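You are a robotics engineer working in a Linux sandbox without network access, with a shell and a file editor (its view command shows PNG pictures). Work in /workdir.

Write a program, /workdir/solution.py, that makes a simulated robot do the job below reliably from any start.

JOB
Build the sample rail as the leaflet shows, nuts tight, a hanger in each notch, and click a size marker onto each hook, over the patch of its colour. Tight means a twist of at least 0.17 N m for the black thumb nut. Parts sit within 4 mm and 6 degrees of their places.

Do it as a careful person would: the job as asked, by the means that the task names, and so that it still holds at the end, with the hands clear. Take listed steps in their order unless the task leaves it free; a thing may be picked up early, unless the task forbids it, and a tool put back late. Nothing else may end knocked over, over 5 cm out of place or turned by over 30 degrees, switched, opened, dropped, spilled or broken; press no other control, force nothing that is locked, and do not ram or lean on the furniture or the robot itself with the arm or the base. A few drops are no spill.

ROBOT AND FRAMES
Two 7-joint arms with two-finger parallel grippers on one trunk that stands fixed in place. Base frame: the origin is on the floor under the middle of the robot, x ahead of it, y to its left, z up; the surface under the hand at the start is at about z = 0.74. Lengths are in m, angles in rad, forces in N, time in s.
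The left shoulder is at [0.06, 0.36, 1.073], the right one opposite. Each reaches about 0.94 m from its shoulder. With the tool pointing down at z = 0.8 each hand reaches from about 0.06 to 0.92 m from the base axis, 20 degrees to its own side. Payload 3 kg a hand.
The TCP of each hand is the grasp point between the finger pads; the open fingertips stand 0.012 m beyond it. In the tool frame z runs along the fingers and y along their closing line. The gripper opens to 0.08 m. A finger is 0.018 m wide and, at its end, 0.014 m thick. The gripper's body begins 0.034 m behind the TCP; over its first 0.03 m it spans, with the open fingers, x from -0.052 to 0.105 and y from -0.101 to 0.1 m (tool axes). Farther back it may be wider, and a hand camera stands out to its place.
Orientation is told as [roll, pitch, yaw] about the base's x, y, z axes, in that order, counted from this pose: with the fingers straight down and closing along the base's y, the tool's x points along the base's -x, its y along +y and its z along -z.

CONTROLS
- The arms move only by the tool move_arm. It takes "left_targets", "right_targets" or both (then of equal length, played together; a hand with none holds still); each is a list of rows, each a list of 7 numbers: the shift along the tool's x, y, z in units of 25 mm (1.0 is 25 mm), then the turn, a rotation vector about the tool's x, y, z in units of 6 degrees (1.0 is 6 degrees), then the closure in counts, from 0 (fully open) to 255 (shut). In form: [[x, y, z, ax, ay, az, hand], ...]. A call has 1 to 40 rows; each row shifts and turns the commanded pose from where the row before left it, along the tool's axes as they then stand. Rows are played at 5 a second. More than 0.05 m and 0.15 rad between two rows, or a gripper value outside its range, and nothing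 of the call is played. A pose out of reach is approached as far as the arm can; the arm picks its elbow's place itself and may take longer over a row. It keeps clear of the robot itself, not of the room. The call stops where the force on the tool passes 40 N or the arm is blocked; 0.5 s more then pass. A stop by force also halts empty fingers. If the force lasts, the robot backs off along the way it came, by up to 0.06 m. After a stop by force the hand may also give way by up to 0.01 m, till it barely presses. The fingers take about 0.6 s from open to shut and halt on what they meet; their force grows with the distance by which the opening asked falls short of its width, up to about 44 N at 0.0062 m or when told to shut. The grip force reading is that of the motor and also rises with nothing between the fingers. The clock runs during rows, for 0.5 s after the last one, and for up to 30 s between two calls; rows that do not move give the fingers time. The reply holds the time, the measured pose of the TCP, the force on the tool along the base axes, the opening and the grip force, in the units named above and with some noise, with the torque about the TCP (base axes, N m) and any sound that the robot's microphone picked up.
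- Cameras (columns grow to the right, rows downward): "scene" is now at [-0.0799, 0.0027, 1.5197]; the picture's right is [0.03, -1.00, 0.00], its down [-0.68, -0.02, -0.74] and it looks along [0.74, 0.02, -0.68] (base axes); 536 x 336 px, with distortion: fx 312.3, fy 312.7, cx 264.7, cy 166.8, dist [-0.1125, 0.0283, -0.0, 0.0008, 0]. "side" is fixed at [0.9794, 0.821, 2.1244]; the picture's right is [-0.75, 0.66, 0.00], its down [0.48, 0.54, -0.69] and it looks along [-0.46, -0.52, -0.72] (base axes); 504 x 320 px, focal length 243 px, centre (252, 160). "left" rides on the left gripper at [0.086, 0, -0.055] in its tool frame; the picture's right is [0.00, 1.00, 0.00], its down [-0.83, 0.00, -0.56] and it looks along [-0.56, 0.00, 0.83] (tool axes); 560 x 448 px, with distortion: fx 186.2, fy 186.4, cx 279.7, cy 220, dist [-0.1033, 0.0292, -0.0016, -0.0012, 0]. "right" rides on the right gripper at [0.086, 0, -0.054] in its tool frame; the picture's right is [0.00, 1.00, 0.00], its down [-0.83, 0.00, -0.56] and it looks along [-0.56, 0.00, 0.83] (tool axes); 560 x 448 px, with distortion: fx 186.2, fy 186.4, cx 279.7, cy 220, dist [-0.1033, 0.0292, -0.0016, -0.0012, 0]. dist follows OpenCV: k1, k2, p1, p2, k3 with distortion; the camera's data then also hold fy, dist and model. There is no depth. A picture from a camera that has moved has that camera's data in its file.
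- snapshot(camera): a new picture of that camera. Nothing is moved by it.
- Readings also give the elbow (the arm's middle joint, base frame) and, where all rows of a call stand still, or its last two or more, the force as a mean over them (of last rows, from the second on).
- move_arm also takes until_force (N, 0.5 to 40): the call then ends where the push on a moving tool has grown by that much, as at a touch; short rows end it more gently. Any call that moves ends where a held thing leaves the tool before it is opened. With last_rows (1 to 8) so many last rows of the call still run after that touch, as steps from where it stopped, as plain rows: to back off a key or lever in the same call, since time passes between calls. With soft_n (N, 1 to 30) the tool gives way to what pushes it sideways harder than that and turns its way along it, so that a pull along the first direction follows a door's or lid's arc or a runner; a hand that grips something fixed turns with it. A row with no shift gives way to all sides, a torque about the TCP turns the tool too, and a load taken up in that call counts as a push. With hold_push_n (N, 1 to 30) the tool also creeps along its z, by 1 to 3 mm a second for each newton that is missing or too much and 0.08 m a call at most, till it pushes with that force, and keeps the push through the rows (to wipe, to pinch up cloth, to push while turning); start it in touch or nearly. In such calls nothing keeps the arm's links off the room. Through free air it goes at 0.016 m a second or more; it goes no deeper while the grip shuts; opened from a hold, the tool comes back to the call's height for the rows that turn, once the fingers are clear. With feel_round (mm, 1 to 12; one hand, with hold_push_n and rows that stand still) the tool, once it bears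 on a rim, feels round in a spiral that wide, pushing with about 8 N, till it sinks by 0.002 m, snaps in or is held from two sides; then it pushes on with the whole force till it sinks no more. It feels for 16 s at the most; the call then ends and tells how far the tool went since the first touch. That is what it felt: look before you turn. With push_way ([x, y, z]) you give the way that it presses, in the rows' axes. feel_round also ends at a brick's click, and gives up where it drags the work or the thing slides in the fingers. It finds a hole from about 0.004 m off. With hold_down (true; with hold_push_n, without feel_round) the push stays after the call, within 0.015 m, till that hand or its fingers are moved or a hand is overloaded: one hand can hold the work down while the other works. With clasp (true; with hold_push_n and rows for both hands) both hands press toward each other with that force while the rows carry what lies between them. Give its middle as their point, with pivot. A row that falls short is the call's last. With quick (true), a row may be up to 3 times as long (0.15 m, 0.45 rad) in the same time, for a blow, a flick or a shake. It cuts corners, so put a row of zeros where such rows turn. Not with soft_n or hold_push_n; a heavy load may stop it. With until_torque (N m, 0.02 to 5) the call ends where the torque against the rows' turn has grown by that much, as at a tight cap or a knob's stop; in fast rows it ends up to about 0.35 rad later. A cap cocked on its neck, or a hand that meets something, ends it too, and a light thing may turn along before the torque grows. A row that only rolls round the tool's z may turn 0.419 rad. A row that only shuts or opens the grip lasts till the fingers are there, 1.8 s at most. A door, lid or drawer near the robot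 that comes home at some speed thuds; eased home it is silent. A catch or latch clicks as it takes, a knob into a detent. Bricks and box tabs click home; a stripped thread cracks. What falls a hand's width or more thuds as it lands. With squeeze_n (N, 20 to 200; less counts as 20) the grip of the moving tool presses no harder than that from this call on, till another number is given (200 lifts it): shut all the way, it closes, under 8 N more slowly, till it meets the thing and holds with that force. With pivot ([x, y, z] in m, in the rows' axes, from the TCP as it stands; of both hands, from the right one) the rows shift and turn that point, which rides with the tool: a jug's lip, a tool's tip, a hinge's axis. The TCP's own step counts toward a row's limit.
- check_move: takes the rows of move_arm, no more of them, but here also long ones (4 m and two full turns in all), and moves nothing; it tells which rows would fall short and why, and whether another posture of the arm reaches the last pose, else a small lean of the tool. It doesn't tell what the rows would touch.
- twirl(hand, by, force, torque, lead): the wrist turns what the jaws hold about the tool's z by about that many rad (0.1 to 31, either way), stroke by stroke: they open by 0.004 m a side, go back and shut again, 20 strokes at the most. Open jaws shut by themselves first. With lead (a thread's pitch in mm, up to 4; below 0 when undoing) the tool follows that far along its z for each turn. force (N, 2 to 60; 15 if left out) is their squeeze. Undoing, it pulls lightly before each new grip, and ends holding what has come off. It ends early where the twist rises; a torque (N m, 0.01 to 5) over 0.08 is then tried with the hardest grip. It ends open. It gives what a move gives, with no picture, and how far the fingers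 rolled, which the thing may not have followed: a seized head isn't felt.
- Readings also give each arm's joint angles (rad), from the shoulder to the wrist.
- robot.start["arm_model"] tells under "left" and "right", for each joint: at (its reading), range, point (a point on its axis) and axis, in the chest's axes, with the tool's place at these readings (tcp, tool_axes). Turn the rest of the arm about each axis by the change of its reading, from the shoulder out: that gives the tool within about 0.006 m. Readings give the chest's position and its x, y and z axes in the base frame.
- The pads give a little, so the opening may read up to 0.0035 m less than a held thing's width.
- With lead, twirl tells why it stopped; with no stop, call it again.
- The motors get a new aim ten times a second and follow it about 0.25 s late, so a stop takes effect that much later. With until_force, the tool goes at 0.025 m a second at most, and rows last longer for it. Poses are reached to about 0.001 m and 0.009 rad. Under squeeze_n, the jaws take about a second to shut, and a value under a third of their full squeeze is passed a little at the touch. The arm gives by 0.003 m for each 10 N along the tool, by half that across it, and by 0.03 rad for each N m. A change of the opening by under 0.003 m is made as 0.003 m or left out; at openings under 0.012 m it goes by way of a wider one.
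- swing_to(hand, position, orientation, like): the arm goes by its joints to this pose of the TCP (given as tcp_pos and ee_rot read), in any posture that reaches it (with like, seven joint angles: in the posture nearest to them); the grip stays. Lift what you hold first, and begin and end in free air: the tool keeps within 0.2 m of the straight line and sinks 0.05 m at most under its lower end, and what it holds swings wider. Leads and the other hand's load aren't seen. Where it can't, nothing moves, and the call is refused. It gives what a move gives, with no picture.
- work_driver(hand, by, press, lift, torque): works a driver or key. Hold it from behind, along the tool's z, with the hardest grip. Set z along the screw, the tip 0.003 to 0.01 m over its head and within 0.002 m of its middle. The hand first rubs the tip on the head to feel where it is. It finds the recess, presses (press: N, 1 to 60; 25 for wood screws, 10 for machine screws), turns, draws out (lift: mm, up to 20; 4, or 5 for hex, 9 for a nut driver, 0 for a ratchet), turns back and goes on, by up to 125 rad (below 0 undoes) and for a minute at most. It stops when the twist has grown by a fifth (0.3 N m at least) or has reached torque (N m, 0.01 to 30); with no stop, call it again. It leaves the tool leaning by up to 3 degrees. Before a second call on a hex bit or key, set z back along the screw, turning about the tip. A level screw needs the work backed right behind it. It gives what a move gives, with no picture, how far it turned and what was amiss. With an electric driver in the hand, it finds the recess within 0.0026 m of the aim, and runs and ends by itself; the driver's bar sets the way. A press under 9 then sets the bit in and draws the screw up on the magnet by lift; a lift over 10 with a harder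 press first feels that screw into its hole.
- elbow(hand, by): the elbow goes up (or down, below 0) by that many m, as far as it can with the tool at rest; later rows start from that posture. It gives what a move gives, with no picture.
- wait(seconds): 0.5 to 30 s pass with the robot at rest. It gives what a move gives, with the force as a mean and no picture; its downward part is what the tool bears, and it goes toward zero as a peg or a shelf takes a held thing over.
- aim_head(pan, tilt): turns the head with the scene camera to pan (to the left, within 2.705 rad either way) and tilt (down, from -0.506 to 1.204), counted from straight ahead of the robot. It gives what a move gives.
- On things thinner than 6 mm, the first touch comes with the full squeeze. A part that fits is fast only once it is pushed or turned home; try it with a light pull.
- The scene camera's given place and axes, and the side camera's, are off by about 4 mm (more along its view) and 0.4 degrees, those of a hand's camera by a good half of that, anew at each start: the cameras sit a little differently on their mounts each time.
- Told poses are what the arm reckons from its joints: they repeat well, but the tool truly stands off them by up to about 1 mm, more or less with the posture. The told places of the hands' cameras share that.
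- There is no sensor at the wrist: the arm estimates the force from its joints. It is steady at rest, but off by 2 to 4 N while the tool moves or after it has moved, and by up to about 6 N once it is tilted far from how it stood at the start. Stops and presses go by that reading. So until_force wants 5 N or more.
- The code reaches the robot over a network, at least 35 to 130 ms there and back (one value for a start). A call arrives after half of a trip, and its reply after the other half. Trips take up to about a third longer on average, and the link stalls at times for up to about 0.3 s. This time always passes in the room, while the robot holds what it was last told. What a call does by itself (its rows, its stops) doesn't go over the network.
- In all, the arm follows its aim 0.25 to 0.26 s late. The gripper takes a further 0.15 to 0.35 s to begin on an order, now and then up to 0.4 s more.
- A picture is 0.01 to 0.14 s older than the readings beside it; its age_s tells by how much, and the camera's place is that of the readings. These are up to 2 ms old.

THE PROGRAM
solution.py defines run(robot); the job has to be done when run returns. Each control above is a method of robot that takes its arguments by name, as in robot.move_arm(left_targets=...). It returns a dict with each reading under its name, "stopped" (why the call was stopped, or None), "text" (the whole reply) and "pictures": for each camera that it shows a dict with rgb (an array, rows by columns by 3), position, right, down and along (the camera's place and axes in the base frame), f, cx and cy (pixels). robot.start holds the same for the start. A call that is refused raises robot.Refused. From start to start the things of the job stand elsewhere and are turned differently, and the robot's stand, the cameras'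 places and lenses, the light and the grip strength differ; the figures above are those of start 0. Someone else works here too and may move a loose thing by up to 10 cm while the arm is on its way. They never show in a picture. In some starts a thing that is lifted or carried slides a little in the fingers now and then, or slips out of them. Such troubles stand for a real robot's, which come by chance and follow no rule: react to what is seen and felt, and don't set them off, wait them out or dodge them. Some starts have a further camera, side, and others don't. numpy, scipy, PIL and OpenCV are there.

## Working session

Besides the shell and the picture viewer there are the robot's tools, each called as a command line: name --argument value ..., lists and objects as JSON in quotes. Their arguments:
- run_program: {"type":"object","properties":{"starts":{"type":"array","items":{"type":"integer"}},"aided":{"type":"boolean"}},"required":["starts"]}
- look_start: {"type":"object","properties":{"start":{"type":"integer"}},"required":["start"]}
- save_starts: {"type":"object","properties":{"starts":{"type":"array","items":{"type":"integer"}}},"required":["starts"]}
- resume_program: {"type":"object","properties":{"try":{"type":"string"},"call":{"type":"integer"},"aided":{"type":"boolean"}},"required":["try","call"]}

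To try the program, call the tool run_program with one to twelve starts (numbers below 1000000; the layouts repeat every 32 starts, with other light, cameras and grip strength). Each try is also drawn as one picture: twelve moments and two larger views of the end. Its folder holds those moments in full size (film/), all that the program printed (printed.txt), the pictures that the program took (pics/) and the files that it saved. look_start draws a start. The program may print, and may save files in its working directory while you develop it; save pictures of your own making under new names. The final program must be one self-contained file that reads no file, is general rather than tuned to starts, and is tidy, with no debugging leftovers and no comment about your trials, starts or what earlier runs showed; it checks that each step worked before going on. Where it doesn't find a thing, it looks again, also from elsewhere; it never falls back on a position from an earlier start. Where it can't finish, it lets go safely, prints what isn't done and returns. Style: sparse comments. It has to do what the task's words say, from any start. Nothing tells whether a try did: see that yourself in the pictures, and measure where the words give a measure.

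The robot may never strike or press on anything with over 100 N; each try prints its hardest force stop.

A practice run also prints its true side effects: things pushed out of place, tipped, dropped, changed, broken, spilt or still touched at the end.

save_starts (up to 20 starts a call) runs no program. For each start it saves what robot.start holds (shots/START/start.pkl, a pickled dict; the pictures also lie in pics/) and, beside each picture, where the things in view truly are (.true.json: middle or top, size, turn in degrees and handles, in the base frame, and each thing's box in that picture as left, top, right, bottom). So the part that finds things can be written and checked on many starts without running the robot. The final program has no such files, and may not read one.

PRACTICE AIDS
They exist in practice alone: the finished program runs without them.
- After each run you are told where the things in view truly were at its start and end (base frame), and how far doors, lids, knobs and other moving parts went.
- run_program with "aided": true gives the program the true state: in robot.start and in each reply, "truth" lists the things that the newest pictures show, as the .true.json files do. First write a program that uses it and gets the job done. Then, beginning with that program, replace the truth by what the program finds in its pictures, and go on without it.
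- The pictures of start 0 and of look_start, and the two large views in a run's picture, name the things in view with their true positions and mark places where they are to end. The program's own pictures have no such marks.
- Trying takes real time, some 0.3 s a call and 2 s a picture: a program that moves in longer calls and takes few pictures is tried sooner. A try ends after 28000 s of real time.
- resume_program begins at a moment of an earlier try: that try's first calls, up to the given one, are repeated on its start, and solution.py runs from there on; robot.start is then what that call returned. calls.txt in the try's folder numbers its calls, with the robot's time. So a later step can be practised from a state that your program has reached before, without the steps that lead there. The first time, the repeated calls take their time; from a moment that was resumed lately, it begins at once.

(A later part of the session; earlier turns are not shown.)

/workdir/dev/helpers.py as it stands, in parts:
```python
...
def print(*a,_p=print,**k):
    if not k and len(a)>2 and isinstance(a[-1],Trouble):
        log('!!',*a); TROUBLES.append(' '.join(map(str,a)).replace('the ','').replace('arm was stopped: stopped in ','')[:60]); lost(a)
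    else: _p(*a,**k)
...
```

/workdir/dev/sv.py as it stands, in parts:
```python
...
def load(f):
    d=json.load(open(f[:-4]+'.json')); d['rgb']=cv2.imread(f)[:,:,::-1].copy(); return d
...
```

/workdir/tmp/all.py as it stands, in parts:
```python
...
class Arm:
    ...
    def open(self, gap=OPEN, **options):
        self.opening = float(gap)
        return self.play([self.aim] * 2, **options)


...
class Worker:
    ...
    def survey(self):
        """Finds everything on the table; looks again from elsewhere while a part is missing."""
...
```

run_program --starts '[226,227,229,230,231,233,236,241,250,252,253,255]' --aided true

```text
start 226: the program ran to its end; ended at 894 s after 402 calls; force stops 0; side effects: none; picture: runs/022_start226/film.png
truly, at the start (base frame, m): rail foot middle [0.72, 0.043, 0.759], turned -88.0 degrees; rail post middle [0.752, -0.251, 0.765], turned -92.0 degrees; rail post middle [0.75, -0.299, 0.765], turned -92.0 degrees; notched rail middle [0.795, -0.204, 0.765], turned -2.0 degrees; small hanger middle [0.829, 0.453, 0.812], turned -10.0 degrees; small hanger middle [0.823, 0.417, 0.812], turned -10.0 degrees; small hanger middle [0.816, 0.382, 0.812], turned -10.0 degrees; small hanger middle [0.81, 0.346, 0.812], turned -10.0 degrees; small hanger middle [0.803, 0.311, 0.812], turned -10.0 degrees; small hanger middle [0.797, 0.276, 0.812], turned -10.0 degrees; black thumb nut middle [0.904, -0.253, 0.754], turned 178.0 degrees; black thumb nut middle [0.807, -0.385, 0.754], turned -18.0 degrees; yellow size marker middle [0.8, -0.339, 0.756], turned -90.0 degrees; orange size marker middle [0.631, -0.304, 0.756], turned 37.0 degrees; red size marker middle [0.871, -0.359, 0.758], turned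 -2.0 degrees; purple size marker middle [0.768, -0.41, 0.75], turned -162.0 degrees
truly, at the end (base frame, m): rail foot middle [0.72, 0.012, 0.759], turned -87.0 degrees; rail post middle [0.709, -0.06, 0.758], turned -54.0 degrees; rail post middle [0.714, 0.16, 0.842], turned 2.0 degrees; notched rail middle [0.795, -0.204, 0.765], turned -2.0 degrees; small hanger middle [0.829, 0.453, 0.812], turned -10.0 degrees; small hanger middle [0.823, 0.417, 0.812], turned -10.0 degrees; small hanger middle [0.816, 0.382, 0.812], turned -10.0 degrees; small hanger middle [0.81, 0.346, 0.812], turned -10.0 degrees; small hanger middle [0.803, 0.311, 0.812], turned -10.0 degrees; small hanger middle [0.797, 0.276, 0.812], turned -10.0 degrees; black thumb nut middle [0.904, -0.253, 0.754], turned 178.0 degrees; black thumb nut middle [0.807, -0.385, 0.754], turned -18.0 degrees; yellow size marker middle [0.8, -0.339, 0.756], turned -90.0 degrees; orange size marker middle [0.631, -0.304, 0.756], turned 37.0 degrees; red size marker middle [0.871, -0.359, 0.758], turned -2.0 degrees; purple size marker middle [0.768, -0.41, 0.75], turned -162.0 degrees
solution.py:2142: UserWarning: Gimbal lock detected. Setting third angle to zero since it is not possible to uniquely determine all angles.
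  log('!!',*a); TROUBLES.append(' '.join(map(str,a)).replace('the ','').replace('arm was stopped: stopped in ','')[:60]); lost(a)
Not done: [('post', 2)]
JUDGE ['nut[422.0, 170.0, -175.0]a0t0', 'post[-77.0, -15.0, -84.0]a33t90', 'nut[126.0, 170.0, -175.0]a0t0', 'rail[220.0, 64.0, -153.0]a85t0'] {'pos': np.float64(1.8), 'ang': 1} 7 ['post 2 - no post is to be seen', 'post 2 - no post is to be seen', "SKIP ('post', 2)"]

start 227: the program ran to its end; ended at 2395 s after 1238 calls; force stops 0; side effects: rail marker5 on the floor; picture: runs/022_start227/film.png
truly, at the start (base frame, m): rail foot middle [0.78, 0.029, 0.759], turned 147.0 degrees; rail post middle [0.763, -0.25, 0.765], turned -90.0 degrees; rail post middle [0.763, -0.298, 0.765], turned -90.0 degrees; notched rail middle [0.836, -0.199, 0.765], turned 0.0 degrees; small hanger middle [0.745, 0.435, 0.812], turned -1.0 degrees; small hanger middle [0.745, 0.399, 0.812], turned -1.0 degrees; small hanger middle [0.744, 0.363, 0.812], turned -1.0 degrees; small hanger middle [0.744, 0.327, 0.812], turned -1.0 degrees; small hanger middle [0.743, 0.291, 0.812], turned -1.0 degrees; small hanger middle [0.743, 0.255, 0.812], turned -1.0 degrees; black thumb nut middle [0.933, -0.383, 0.754], turned -8.0 degrees; black thumb nut middle [0.777, -0.335, 0.754], turned 94.0 degrees; yellow size marker middle [0.797, -0.38, 0.756], turned -110.0 degrees; orange size marker middle [0.616, -0.375, 0.75], turned -64.0 degrees; red size marker middle [0.886, -0.355, 0.758], turned 0.0 degrees; purple size marker middle [0.724, -0.355, 0.758], turned 0.0 degrees
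truly, at the end (base frame, m): rail foot middle [0.68, 0.022, 0.759], turned 93.0 degrees; rail post middle [0.688, -0.126, 0.842], turned 1.0 degrees; rail post middle [0.673, 0.17, 0.842], turned -87.0 degrees; notched rail middle [0.681, 0.021, 0.918], turned 93.0 degrees; small hanger middle [0.676, 0.122, 0.872], turned -178.0 degrees; small hanger middle [0.679, 0.082, 0.872], turned -178.0 degrees; small hanger middle [0.681, 0.043, 0.872], turned -177.0 degrees; small hanger middle [0.683, 0.002, 0.872], turned -177.0 degrees; small hanger middle [0.684, -0.038, 0.872], turned -177.0 degrees; small hanger middle [0.686, -0.077, 0.872], turned -178.0 degrees; black thumb nut middle [0.688, -0.126, 0.929], turned 35.0 degrees; black thumb nut middle [0.698, -0.163, 0.746], turned 96.0 degrees; yellow size marker middle [0.686, -0.077, 0.94], turned -178.0 degrees; orange size marker middle [0.684, -0.038, 0.94], turned -177.0 degrees; red size marker middle [0.683, 0.002, 0.94], turned 3.0 degrees; purple size marker middle [0.681, 0.043, 0.94], turned 3.0 degrees
solution.py:2142: UserWarning: Gimbal lock detected. Setting third angle to zero since it is not possible to uniquely determine all angles.
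  log('!!',*a); TROUBLES.append(' '.join(map(str,a)).replace('the ','').replace('arm was stopped: stopped in ','')[:60]); lost(a)
JUDGE ['nut[-296.0, -0.0, -0.0]a0t0', 'green[-524.0, -26.0, -188.0]a29t119'] {'pos': np.float64(2.3), 'ang': 2} 12 ['marker 5 - no green is to be seen', 'marker 5 - no green is to be seen', "SKIP ('marker', 5)"]

start 229: the program ran to its end; ended at 2396 s after 1214 calls; force stops 0; side effects: none; picture: runs/022_start229/film.png
truly, at the start (base frame, m): rail foot middle [0.796, 0.074, 0.759], turned -167.0 degrees; rail post middle [0.766, -0.179, 0.765], turned -99.0 degrees; rail post middle [0.759, -0.226, 0.765], turned -99.0 degrees; notched rail middle [0.816, -0.138, 0.765], turned -9.0 degrees; small hanger middle [0.82, 0.512, 0.812], turned -14.0 degrees; small hanger middle [0.811, 0.477, 0.812], turned -14.0 degrees; small hanger middle [0.802, 0.442, 0.812], turned -14.0 degrees; small hanger middle [0.794, 0.407, 0.812], turned -14.0 degrees; small hanger middle [0.785, 0.372, 0.812], turned -14.0 degrees; small hanger middle [0.776, 0.337, 0.812], turned -14.0 degrees; black thumb nut middle [0.894, -0.194, 0.754], turned -148.0 degrees; black thumb nut middle [0.882, -0.256, 0.754], turned 15.0 degrees; yellow size marker middle [0.827, -0.308, 0.756], turned 79.0 degrees; orange size marker middle [0.635, -0.239, 0.756], turned 57.0 degrees; red size marker middle [0.861, -0.324, 0.756], turned -92.0 degrees; purple size marker middle [0.712, -0.291, 0.756], turned 76.0 degrees
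truly, at the end (base frame, m): rail foot middle [0.68, 0.1, 0.759], turned 98.0 degrees; rail post middle [0.7, -0.046, 0.842], turned 7.0 degrees; rail post middle [0.659, 0.247, 0.842], turned -82.0 degrees; notched rail middle [0.68, 0.102, 0.918], turned 98.0 degrees; small hanger middle [0.665, 0.202, 0.872], turned -172.0 degrees; small hanger middle [0.672, 0.16, 0.872], turned -172.0 degrees; small hanger middle [0.677, 0.121, 0.872], turned -172.0 degrees; small hanger middle [0.683, 0.082, 0.872], turned -171.0 degrees; small hanger middle [0.689, 0.043, 0.872], turned -173.0 degrees; small hanger middle [0.695, 0.003, 0.872], turned -172.0 degrees; black thumb nut middle [0.701, -0.046, 0.929], turned 59.0 degrees; yellow size marker middle [0.965, 0.074, 0.748], turned -83.0 degrees; orange size marker middle [0.689, 0.043, 0.94], turned 8.0 degrees; red size marker middle [0.683, 0.082, 0.94], turned -171.0 degrees; purple size marker middle [0.677, 0.121, 0.94], turned 8.0 degrees; blue size marker middle [0.672, 0.16, 0.94], turned -171.0 degrees
JUDGE ['nut[-13.0, -25.0, -168.0]a0t90', 'yellow[35.0, -279.0, -192.0]a89t90', 'green[-493.0, -30.0, -182.0]a17t0'] {'pos': np.float64(3.2), 'ang': 1} 11 ['marker 0 - no grip on yellow will do', 'marker 0 - no grip on yellow will do', "SKIP ('marker', 0)"]

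start 230: the program ran to its end; ended at 1833 s after 954 calls; force stops 0; side effects: rail nut0 on the floor; picture: runs/022_start230/film.png
truly, at the start (base frame, m): rail foot middle [0.731, 0.046, 0.759], turned 52.0 degrees; rail post middle [0.713, -0.25, 0.765], turned -90.0 degrees; rail post middle [0.713, -0.298, 0.765], turned -90.0 degrees; notched rail middle [0.755, -0.202, 0.765], turned 0.0 degrees; small hanger middle [0.711, 0.468, 0.812], turned 3.0 degrees; small hanger middle [0.712, 0.432, 0.812], turned 3.0 degrees; small hanger middle [0.714, 0.396, 0.812], turned 3.0 degrees; small hanger middle [0.716, 0.361, 0.812], turned 3.0 degrees; small hanger middle [0.718, 0.325, 0.812], turned 3.0 degrees; small hanger middle [0.72, 0.289, 0.812], turned 3.0 degrees; black thumb nut middle [0.886, -0.255, 0.754], turned -75.0 degrees; black thumb nut middle [0.891, -0.362, 0.754], turned 30.0 degrees; yellow size marker middle [0.857, -0.313, 0.756], turned -111.0 degrees; orange size marker middle [0.607, -0.354, 0.756], turned -40.0 degrees; red size marker middle [0.836, -0.355, 0.758], turned 0.0 degrees; purple size marker middle [0.674, -0.355, 0.758], turned 0.0 degrees
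truly, at the end (base frame, m): rail foot middle [0.666, 0.047, 0.759], turned 95.0 degrees; rail post middle [0.68, -0.1, 0.842], turned 5.0 degrees; rail post middle [0.652, 0.194, 0.842], turned 5.0 degrees; notched rail middle [0.666, 0.047, 0.918], turned 96.0 degrees; small hanger middle [0.655, 0.148, 0.872], turned -174.0 degrees; small hanger middle [0.66, 0.107, 0.872], turned -174.0 degrees; small hanger middle [0.664, 0.066, 0.872], turned -174.0 degrees; small hanger middle [0.668, 0.027, 0.872], turned -173.0 degrees; small hanger middle [0.673, -0.012, 0.872], turned -174.0 degrees; small hanger middle [0.677, -0.052, 0.872], turned -174.0 degrees; black thumb nut middle [0.68, -0.1, 0.929], turned 74.0 degrees; yellow size marker middle [0.677, -0.052, 0.94], turned -174.0 degrees; orange size marker middle [0.673, -0.012, 0.94], turned 6.0 degrees; red size marker middle [0.668, 0.027, 0.94], turned 7.0 degrees; purple size marker middle [0.664, 0.066, 0.94], turned 5.0 degrees; blue size marker middle [0.66, 0.107, 0.94], turned -174.0 degrees
JUDGE ['nut[-296.0, -1.0, -0.0]a0t0', 'green unseen'] {'pos': np.float64(2.7), 'ang': 2} 7 ['nut 2 - no nut is to be seen', "SKIP ('nut', 2)", 'marker 0 - yellow is not where it should be']

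start 231: the program ran to its end; ended at 699 s after 301 calls; force stops 0; side effects: none; picture: runs/022_start231/film.png
truly, at the start (base frame, m): rail foot middle [0.751, 0.028, 0.759], turned 103.0 degrees; rail post middle [0.713, -0.25, 0.765], turned -90.0 degrees; rail post middle [0.713, -0.298, 0.765], turned -90.0 degrees; notched rail middle [0.755, -0.202, 0.765], turned 0.0 degrees; small hanger middle [0.766, 0.456, 0.812], turned -11.0 degrees; small hanger middle [0.759, 0.421, 0.812], turned -11.0 degrees; small hanger middle [0.752, 0.386, 0.812], turned -11.0 degrees; small hanger middle [0.745, 0.35, 0.812], turned -11.0 degrees; small hanger middle [0.738, 0.315, 0.812], turned -11.0 degrees; small hanger middle [0.731, 0.28, 0.812], turned -11.0 degrees; black thumb nut middle [0.861, -0.263, 0.754], turned 57.0 degrees; black thumb nut middle [0.668, -0.394, 0.748], turned -84.0 degrees; yellow size marker middle [0.782, -0.355, 0.758], turned 0.0 degrees; orange size marker middle [0.578, -0.376, 0.753], turned 47.0 degrees; red size marker middle [0.836, -0.355, 0.758], turned 0.0 degrees; purple size marker middle [0.832, -0.408, 0.75], turned -10.0 degrees
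truly, at the end (base frame, m): rail foot middle [0.66, 0.028, 0.759], turned 92.0 degrees; rail post middle [0.664, -0.12, 0.842], turned 2.0 degrees; rail post middle [0.616, 0.125, 0.758], turned -178.0 degrees; notched rail middle [0.755, -0.208, 0.765], turned 1.0 degrees; small hanger middle [0.766, 0.456, 0.812], turned -11.0 degrees; small hanger middle [0.759, 0.421, 0.812], turned -11.0 degrees; small hanger middle [0.752, 0.386, 0.812], turned -11.0 degrees; small hanger middle [0.745, 0.35, 0.812], turned -11.0 degrees; small hanger middle [0.738, 0.315, 0.812], turned -11.0 degrees; small hanger middle [0.731, 0.28, 0.812], turned -11.0 degrees; black thumb nut middle [0.861, -0.263, 0.754], turned 57.0 degrees; black thumb nut middle [0.668, -0.394, 0.748], turned -84.0 degrees; yellow size marker middle [0.782, -0.355, 0.758], turned 0.0 degrees; orange size marker middle [0.578, -0.376, 0.753], turned 47.0 degrees; red size marker middle [0.836, -0.355, 0.758], turned 0.0 degrees; purple size marker middle [0.832, -0.408, 0.75], turned -10.0 degrees
solution.py:2142: UserWarning: Gimbal lock detected. Setting third angle to zero since it is not possible to uniquely determine all angles.
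  log('!!',*a); TROUBLES.append(' '.join(map(str,a)).replace('the ','').replace('arm was stopped: stopped in ','')[:60]); lost(a)
Not done: [('post', 2)]
JUDGE ['nut[-150.0, -191.0, -175.0]a0t0', 'post[-50.0, 41.0, -84.0]a0t90', 'nut[-446.0, -191.0, -175.0]a0t0', 'rail[-239.0, -87.0, -153.0]a89t0'] {'pos': np.float64(1.2), 'ang': 0} 7 ['post 2 - post is not where it should be', 'post 2 - post is not between pads', "SKIP ('post', 2)"]

start 233: the program ran to its end; ended at 1929 s after 985 calls; force stops 0; side effects: none; picture: runs/022_start233/film.png
truly, at the start (base frame, m): rail foot middle [0.748, -0.033, 0.759], turned -177.0 degrees; rail post middle [0.728, -0.243, 0.765], turned -96.0 degrees; rail post middle [0.723, -0.291, 0.765], turned -96.0 degrees; notched rail middle [0.775, -0.2, 0.765], turned -6.0 degrees; small hanger middle [0.702, 0.468, 0.812], turned 12.0 degrees; small hanger middle [0.71, 0.433, 0.812], turned 12.0 degrees; small hanger middle [0.717, 0.398, 0.812], turned 12.0 degrees; small hanger middle [0.725, 0.363, 0.812], turned 12.0 degrees; small hanger middle [0.733, 0.328, 0.812], turned 12.0 degrees; small hanger middle [0.741, 0.293, 0.812], turned 12.0 degrees; black thumb nut middle [0.879, -0.258, 0.754], turned 174.0 degrees; black thumb nut middle [0.874, -0.311, 0.754], turned 174.0 degrees; yellow size marker middle [0.664, -0.325, 0.756], turned 29.0 degrees; orange size marker middle [0.587, -0.323, 0.753], turned 153.0 degrees; red size marker middle [0.839, -0.361, 0.758], turned -6.0 degrees; purple size marker middle [0.857, -0.391, 0.756], turned 169.0 degrees
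truly, at the end (base frame, m): rail foot middle [0.672, 0.041, 0.759], turned 93.0 degrees; rail post middle [0.679, -0.106, 0.842], turned 1.0 degrees; rail post middle [0.665, 0.189, 0.842], turned -87.0 degrees; notched rail middle [0.672, 0.043, 0.914], turned -88.0 degrees; small hanger middle [0.668, 0.143, 0.872], turned -178.0 degrees; small hanger middle [0.669, 0.103, 0.872], turned -178.0 degrees; small hanger middle [0.671, 0.062, 0.872], turned -177.0 degrees; small hanger middle [0.672, 0.023, 0.872], turned -177.0 degrees; small hanger middle [0.674, -0.017, 0.872], turned -179.0 degrees; small hanger middle [0.676, -0.058, 0.872], turned -177.0 degrees; black thumb nut middle [0.679, -0.106, 0.929], turned 156.0 degrees; black thumb nut middle [0.649, 0.225, 0.746], turned -162.0 degrees; yellow size marker middle [0.676, -0.058, 0.94], turned 2.0 degrees; orange size marker middle [0.674, -0.017, 0.94], turned -178.0 degrees; red size marker middle [0.672, 0.023, 0.94], turned 3.0 degrees; purple size marker middle [0.671, 0.062, 0.94], turned -178.0 degrees
JUDGE ['nut[37.0, 13.0, -183.0]a0t0', 'rail[2.0, -0.0, -4.0]a1t180', 'blue[-504.0, -80.0, -188.0]a74t90', 'green unseen'] {'pos': np.float64(2.5), 'ang': 2} 5 ['nut 2 - no grip on nut will do', "SKIP ('nut', 2)", 'marker 0 - yellow is not between pads']

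start 236: the program ran to its end; ended at 2322 s after 1194 calls; force stops 0; side effects: none; picture: runs/022_start236/film.png
truly, at the start (base frame, m): rail foot middle [0.727, 0.082, 0.759], turned -106.0 degrees; rail post middle [0.713, -0.2, 0.765], turned -90.0 degrees; rail post middle [0.713, -0.248, 0.765], turned -90.0 degrees; notched rail middle [0.755, -0.152, 0.765], turned 0.0 degrees; small hanger middle [0.744, 0.512, 0.812], turned -12.0 degrees; small hanger middle [0.737, 0.477, 0.812], turned -12.0 degrees; small hanger middle [0.729, 0.442, 0.812], turned -12.0 degrees; small hanger middle [0.722, 0.407, 0.812], turned -12.0 degrees; small hanger middle [0.714, 0.371, 0.812], turned -12.0 degrees; small hanger middle [0.707, 0.336, 0.812], turned -12.0 degrees; black thumb nut middle [0.865, -0.198, 0.754], turned -180.0 degrees; black thumb nut middle [0.882, -0.267, 0.754], turned -98.0 degrees; yellow size marker middle [0.756, -0.347, 0.753], turned 115.0 degrees; orange size marker middle [0.601, -0.334, 0.756], turned -28.0 degrees; red size marker middle [0.816, -0.32, 0.756], turned 159.0 degrees; purple size marker middle [0.888, -0.32, 0.756], turned -85.0 degrees
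truly, at the end (base frame, m): rail foot middle [0.657, 0.066, 0.759], turned 100.0 degrees; rail post middle [0.684, -0.08, 0.842], turned 10.0 degrees; rail post middle [0.631, 0.212, 0.842], turned 10.0 degrees; notched rail middle [0.658, 0.067, 0.918], turned 101.0 degrees; small hanger middle [0.641, 0.164, 0.872], turned -170.0 degrees; small hanger middle [0.648, 0.125, 0.872], turned -169.0 degrees; small hanger middle [0.655, 0.086, 0.872], turned -170.0 degrees; small hanger middle [0.662, 0.047, 0.872], turned -170.0 degrees; small hanger middle [0.67, 0.008, 0.872], turned -169.0 degrees; small hanger middle [0.677, -0.032, 0.872], turned -170.0 degrees; black thumb nut middle [0.684, -0.08, 0.929], turned 163.0 degrees; black thumb nut middle [0.631, 0.212, 0.929], turned -47.0 degrees; yellow size marker middle [0.677, -0.032, 0.94], turned -170.0 degrees; orange size marker middle [0.67, 0.008, 0.94], turned 11.0 degrees; red size marker middle [0.662, 0.047, 0.94], turned -170.0 degrees; purple size marker middle [0.655, 0.086, 0.94], turned -170.0 degrees
JUDGE ['blue[-438.0, -51.0, -184.0]a34t90', 'green[-478.0, -5.0, -182.0]a10t0'] {'pos': np.float64(2.8), 'ang': 1} 2 ['marker 0 - yellow does not go into its seat']

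start 241: the program ran to its end; ended at 749 s after 339 calls; force stops 0; side effects: none; picture: runs/022_start241/film.png
truly, at the start (base frame, m): rail foot middle [0.758, -0.096, 0.759], turned -7.0 degrees; rail post middle [0.713, -0.35, 0.765], turned -90.0 degrees; rail post middle [0.713, -0.398, 0.765], turned -90.0 degrees; notched rail middle [0.755, -0.302, 0.765], turned 0.0 degrees; small hanger middle [0.784, 0.338, 0.812], turned 10.0 degrees; small hanger middle [0.79, 0.302, 0.812], turned 10.0 degrees; small hanger middle [0.796, 0.267, 0.812], turned 10.0 degrees; small hanger middle [0.803, 0.231, 0.812], turned 10.0 degrees; small hanger middle [0.809, 0.196, 0.812], turned 10.0 degrees; small hanger middle [0.815, 0.16, 0.812], turned 10.0 degrees; black thumb nut middle [0.856, -0.359, 0.754], turned 48.0 degrees; black thumb nut middle [0.87, -0.476, 0.754], turned -170.0 degrees; yellow size marker middle [0.782, -0.455, 0.758], turned 0.0 degrees; orange size marker middle [0.591, -0.386, 0.756], turned -112.0 degrees; red size marker middle [0.665, -0.494, 0.753], turned -100.0 degrees; purple size marker middle [0.692, -0.437, 0.756], turned -95.0 degrees
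truly, at the end (base frame, m): rail foot middle [0.622, -0.029, 0.759], turned 96.0 degrees; rail post middle [0.636, -0.176, 0.842], turned 6.0 degrees; rail post middle [0.658, -0.262, 0.749], turned 92.0 degrees; notched rail middle [0.755, -0.298, 0.765], turned 0.0 degrees; small hanger middle [0.784, 0.338, 0.812], turned 10.0 degrees; small hanger middle [0.79, 0.302, 0.812], turned 10.0 degrees; small hanger middle [0.796, 0.267, 0.812], turned 10.0 degrees; small hanger middle [0.803, 0.231, 0.812], turned 10.0 degrees; small hanger middle [0.809, 0.196, 0.812], turned 10.0 degrees; small hanger middle [0.815, 0.16, 0.812], turned 10.0 degrees; black thumb nut middle [0.856, -0.359, 0.754], turned 48.0 degrees; black thumb nut middle [0.87, -0.476, 0.754], turned -170.0 degrees; yellow size marker middle [0.782, -0.455, 0.758], turned 0.0 degrees; orange size marker middle [0.591, -0.386, 0.756], turned -112.0 degrees; red size marker middle [0.665, -0.494, 0.753], turned -100.0 degrees; purple size marker middle [0.692, -0.437, 0.756], turned -95.0 degrees
solution.py:2142: UserWarning: Gimbal lock detected. Setting third angle to zero since it is not possible to uniquely determine all angles.
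  log('!!',*a); TROUBLES.append(' '.join(map(str,a)).replace('the ','').replace('arm was stopped: stopped in ','')[:60]); lost(a)
Not done: [('post', 2)]
JUDGE ['nut[-205.0, -198.0, -175.0]a0t0', 'post[-296.0, 1.0, 0.0]a0t0', 'nut[-501.0, -198.0, -175.0]a0t0', 'rail[-281.0, -104.0, -153.0]a84t0'] {'pos': np.float64(1.5), 'ang': 0} 6 ['post 2 - post is not between pads', 'post 2 - post is not between pads', "SKIP ('post', 2)"]

start 250: the program ran to its end; ended at 3308 s after 1755 calls; force stops 22, the hardest at 50 N; side effects: none; picture: runs/022_start250/film.png
truly, at the start (base frame, m): rail foot middle [0.751, 0.003, 0.759], turned -44.0 degrees; rail post middle [0.734, -0.295, 0.765], turned -93.0 degrees; rail post middle [0.731, -0.342, 0.765], turned -93.0 degrees; notched rail middle [0.778, -0.249, 0.765], turned -3.0 degrees; small hanger middle [0.731, 0.403, 0.812], turned -6.0 degrees; small hanger middle [0.727, 0.367, 0.812], turned -6.0 degrees; small hanger middle [0.724, 0.331, 0.812], turned -6.0 degrees; small hanger middle [0.72, 0.295, 0.812], turned -6.0 degrees; small hanger middle [0.716, 0.259, 0.812], turned -6.0 degrees; small hanger middle [0.712, 0.224, 0.812], turned -6.0 degrees; black thumb nut middle [0.885, -0.301, 0.754], turned 177.0 degrees; black thumb nut middle [0.882, -0.355, 0.754], turned 177.0 degrees; yellow size marker middle [0.801, -0.447, 0.752], turned 146.0 degrees; orange size marker middle [0.613, -0.414, 0.756], turned 18.0 degrees; red size marker middle [0.85, -0.406, 0.758], turned -3.0 degrees; purple size marker middle [0.731, -0.443, 0.751], turned 4.0 degrees
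truly, at the end (base frame, m): rail foot middle [0.642, 0.007, 0.759], turned 86.0 degrees; rail post middle [0.632, -0.14, 0.842], turned -4.0 degrees; rail post middle [0.652, 0.155, 0.842], turned -94.0 degrees; notched rail middle [0.642, 0.008, 0.918], turned 86.0 degrees; small hanger middle [0.65, 0.109, 0.872], turned 176.0 degrees; small hanger middle [0.647, 0.07, 0.872], turned 176.0 degrees; small hanger middle [0.644, 0.029, 0.872], turned 176.0 degrees; small hanger middle [0.64, -0.011, 0.872], turned 176.0 degrees; small hanger middle [0.638, -0.052, 0.872], turned 176.0 degrees; small hanger middle [0.635, -0.091, 0.872], turned 176.0 degrees; black thumb nut middle [0.606, -0.127, 0.755], turned -160.0 degrees; yellow size marker middle [0.635, -0.091, 0.94], turned 176.0 degrees; orange size marker middle [0.638, -0.052, 0.94], turned -4.0 degrees; red size marker middle [0.64, -0.011, 0.94], turned -4.0 degrees; purple size marker middle [0.644, 0.029, 0.94], turned 176.0 degrees; blue size marker middle [0.647, 0.07, 0.94], turned -4.0 degrees
JUDGE ['nut[12.0, 27.0, -174.0]a0t0', 'nut[-284.0, 27.0, -174.0]a0t0', 'green unseen'] {'pos': np.float64(3.2), 'ang': 0} 20 ['nut 2 - no grip on nut will do', 'nut 2 - no grip on nut will do', "SKIP ('nut', 2)"]

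start 252: the program ran to its end; ended at 2013 s after 972 calls; force stops 0; side effects: none; picture: runs/022_start252/film.png
truly, at the start (base frame, m): rail foot middle [0.737, -0.097, 0.759], turned -39.0 degrees; rail post middle [0.713, -0.35, 0.765], turned -90.0 degrees; rail post middle [0.713, -0.398, 0.765], turned -90.0 degrees; notched rail middle [0.755, -0.302, 0.765], turned 0.0 degrees; small hanger middle [0.746, 0.367, 0.812], turned 19.0 degrees; small hanger middle [0.758, 0.333, 0.812], turned 19.0 degrees; small hanger middle [0.77, 0.299, 0.812], turned 19.0 degrees; small hanger middle [0.782, 0.265, 0.812], turned 19.0 degrees; small hanger middle [0.794, 0.231, 0.812], turned 19.0 degrees; small hanger middle [0.806, 0.197, 0.812], turned 19.0 degrees; black thumb nut middle [0.833, -0.348, 0.754], turned 10.0 degrees; black thumb nut middle [0.881, -0.422, 0.754], turned 162.0 degrees; yellow size marker middle [0.742, -0.435, 0.756], turned -21.0 degrees; orange size marker middle [0.619, -0.476, 0.756], turned 89.0 degrees; red size marker middle [0.896, -0.364, 0.756], turned 47.0 degrees; purple size marker middle [0.814, -0.477, 0.756], turned 2.0 degrees
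truly, at the end (base frame, m): rail foot middle [0.641, -0.044, 0.759], turned 86.0 degrees; rail post middle [0.63, -0.192, 0.842], turned -5.0 degrees; rail post middle [0.652, 0.103, 0.842], turned -6.0 degrees; notched rail middle [0.641, -0.045, 0.918], turned 86.0 degrees; small hanger middle [0.648, 0.056, 0.872], turned 177.0 degrees; small hanger middle [0.645, 0.016, 0.872], turned 176.0 degrees; small hanger middle [0.643, -0.024, 0.872], turned 176.0 degrees; small hanger middle [0.64, -0.064, 0.872], turned 176.0 degrees; small hanger middle [0.637, -0.103, 0.872], turned 175.0 degrees; small hanger middle [0.634, -0.145, 0.872], turned 177.0 degrees; black thumb nut middle [0.63, -0.192, 0.929], turned 23.0 degrees; black thumb nut middle [0.652, 0.103, 0.929], turned -118.0 degrees; yellow size marker middle [0.634, -0.145, 0.94], turned -3.0 degrees; orange size marker middle [0.637, -0.103, 0.94], turned 177.0 degrees; red size marker middle [0.64, -0.064, 0.94], turned -4.0 degrees; purple size marker middle [0.643, -0.024, 0.94], turned -4.0 degrees
JUDGE ['blue[-477.0, -273.0, -184.0]a25t90', 'green unseen'] {'pos': np.float64(1.2), 'ang': 2} 1 []

start 253: the program ran to its end; ended at 2025 s after 979 calls; force stops 0; side effects: none; picture: runs/022_start253/film.png
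truly, at the start (base frame, m): rail foot middle [0.722, 0.036, 0.759], turned -66.0 degrees; rail post middle [0.701, -0.241, 0.765], turned -91.0 degrees; rail post middle [0.7, -0.289, 0.765], turned -91.0 degrees; notched rail middle [0.743, -0.193, 0.765], turned -1.0 degrees; small hanger middle [0.763, 0.449, 0.812], turned -9.0 degrees; small hanger middle [0.758, 0.414, 0.812], turned -9.0 degrees; small hanger middle [0.752, 0.378, 0.812], turned -9.0 degrees; small hanger middle [0.746, 0.343, 0.812], turned -9.0 degrees; small hanger middle [0.741, 0.307, 0.812], turned -9.0 degrees; small hanger middle [0.735, 0.272, 0.812], turned -9.0 degrees; black thumb nut middle [0.853, -0.24, 0.754], turned 179.0 degrees; black thumb nut middle [0.844, -0.3, 0.754], turned -31.0 degrees; yellow size marker middle [0.768, -0.346, 0.758], turned -1.0 degrees; orange size marker middle [0.597, -0.362, 0.756], turned 43.0 degrees; red size marker middle [0.822, -0.347, 0.758], turned -1.0 degrees; purple size marker middle [0.66, -0.345, 0.758], turned -1.0 degrees
truly, at the end (base frame, m): rail foot middle [0.658, 0.058, 0.759], turned 98.0 degrees; rail post middle [0.678, -0.088, 0.842], turned 7.0 degrees; rail post middle [0.639, 0.205, 0.842], turned 6.0 degrees; notched rail middle [0.659, 0.058, 0.918], turned 98.0 degrees; small hanger middle [0.646, 0.158, 0.872], turned -173.0 degrees; small hanger middle [0.651, 0.119, 0.872], turned -173.0 degrees; small hanger middle [0.656, 0.079, 0.872], turned -172.0 degrees; small hanger middle [0.661, 0.04, 0.872], turned -173.0 degrees; small hanger middle [0.666, 0.0, 0.872], turned -173.0 degrees; small hanger middle [0.672, -0.04, 0.872], turned -172.0 degrees; black thumb nut middle [0.678, -0.088, 0.929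], turned 161.0 degrees; black thumb nut middle [0.639, 0.205, 0.929], turned 14.0 degrees; yellow size marker middle [0.672, -0.04, 0.94], turned 8.0 degrees; orange size marker middle [0.666, 0.0, 0.94], turned 8.0 degrees; red size marker middle [0.661, 0.04, 0.94], turned 7.0 degrees; purple size marker middle [0.656, 0.079, 0.94], turned 8.0 degrees
JUDGE ['blue unseen', 'green unseen'] {'pos': np.float64(2.2), 'ang': 2} 2 []

start 255: the program ran to its end; ended at 530 s after 235 calls; force stops 0; side effects: none; picture: runs/022_start255/film.png
truly, at the start (base frame, m): rail foot middle [0.836, 0.034, 0.759], turned 73.0 degrees; rail post middle [0.713, -0.25, 0.765], turned -90.0 degrees; rail post middle [0.713, -0.298, 0.765], turned -90.0 degrees; notched rail middle [0.755, -0.202, 0.765], turned 0.0 degrees; small hanger middle [0.764, 0.46, 0.812], turned 10.0 degrees; small hanger middle [0.77, 0.424, 0.812], turned 10.0 degrees; small hanger middle [0.777, 0.389, 0.812], turned 10.0 degrees; small hanger middle [0.783, 0.354, 0.812], turned 10.0 degrees; small hanger middle [0.789, 0.318, 0.812], turned 10.0 degrees; small hanger middle [0.795, 0.283, 0.812], turned 10.0 degrees; black thumb nut middle [0.865, -0.248, 0.754], turned 180.0 degrees; black thumb nut middle [0.865, -0.302, 0.754], turned 180.0 degrees; yellow size marker middle [0.632, -0.355, 0.756], turned 126.0 degrees; orange size marker middle [0.57, -0.327, 0.75], turned -74.0 degrees; red size marker middle [0.859, -0.398, 0.752], turned -81.0 degrees; purple size marker middle [0.711, -0.377, 0.756], turned -142.0 degrees
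truly, at the end (base frame, m): rail foot middle [0.648, 0.048, 0.759], turned 88.0 degrees; rail post middle [0.642, -0.1, 0.842], turned -2.0 degrees; rail post middle [0.654, 0.196, 0.842], turned -2.0 degrees; notched rail middle [0.701, -0.092, 0.758], turned 47.0 degrees; small hanger middle [0.764, 0.46, 0.812], turned 10.0 degrees; small hanger middle [0.77, 0.424, 0.812], turned 10.0 degrees; small hanger middle [0.777, 0.389, 0.812], turned 10.0 degrees; small hanger middle [0.783, 0.354, 0.812], turned 10.0 degrees; small hanger middle [0.789, 0.318, 0.812], turned 10.0 degrees; small hanger middle [0.795, 0.283, 0.812], turned 10.0 degrees; black thumb nut middle [0.865, -0.248, 0.754], turned 180.0 degrees; black thumb nut middle [0.865, -0.302, 0.754], turned 180.0 degrees; yellow size marker middle [0.632, -0.355, 0.756], turned 126.0 degrees; orange size marker middle [0.57, -0.327, 0.75], turned -74.0 degrees; red size marker middle [0.859, -0.398, 0.752], turned -81.0 degrees; purple size marker middle [0.711, -0.377, 0.756], turned -142.0 degrees
Not done: [('rail',)]
JUDGE ['nut[-140.0, -227.0, -175.0]a0t0', 'nut[-436.0, -227.0, -175.0]a0t0', 'rail[-138.0, -58.0, -160.0]a41t0', 'hanger0[340.0, -139.0, -60.0]a168t0'] {'pos': np.float64(0.8), 'ang': 0} 4 ['rail - no rail is to be seen', 'rail - no rail is to be seen', "SKIP ('rail',)"]
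```

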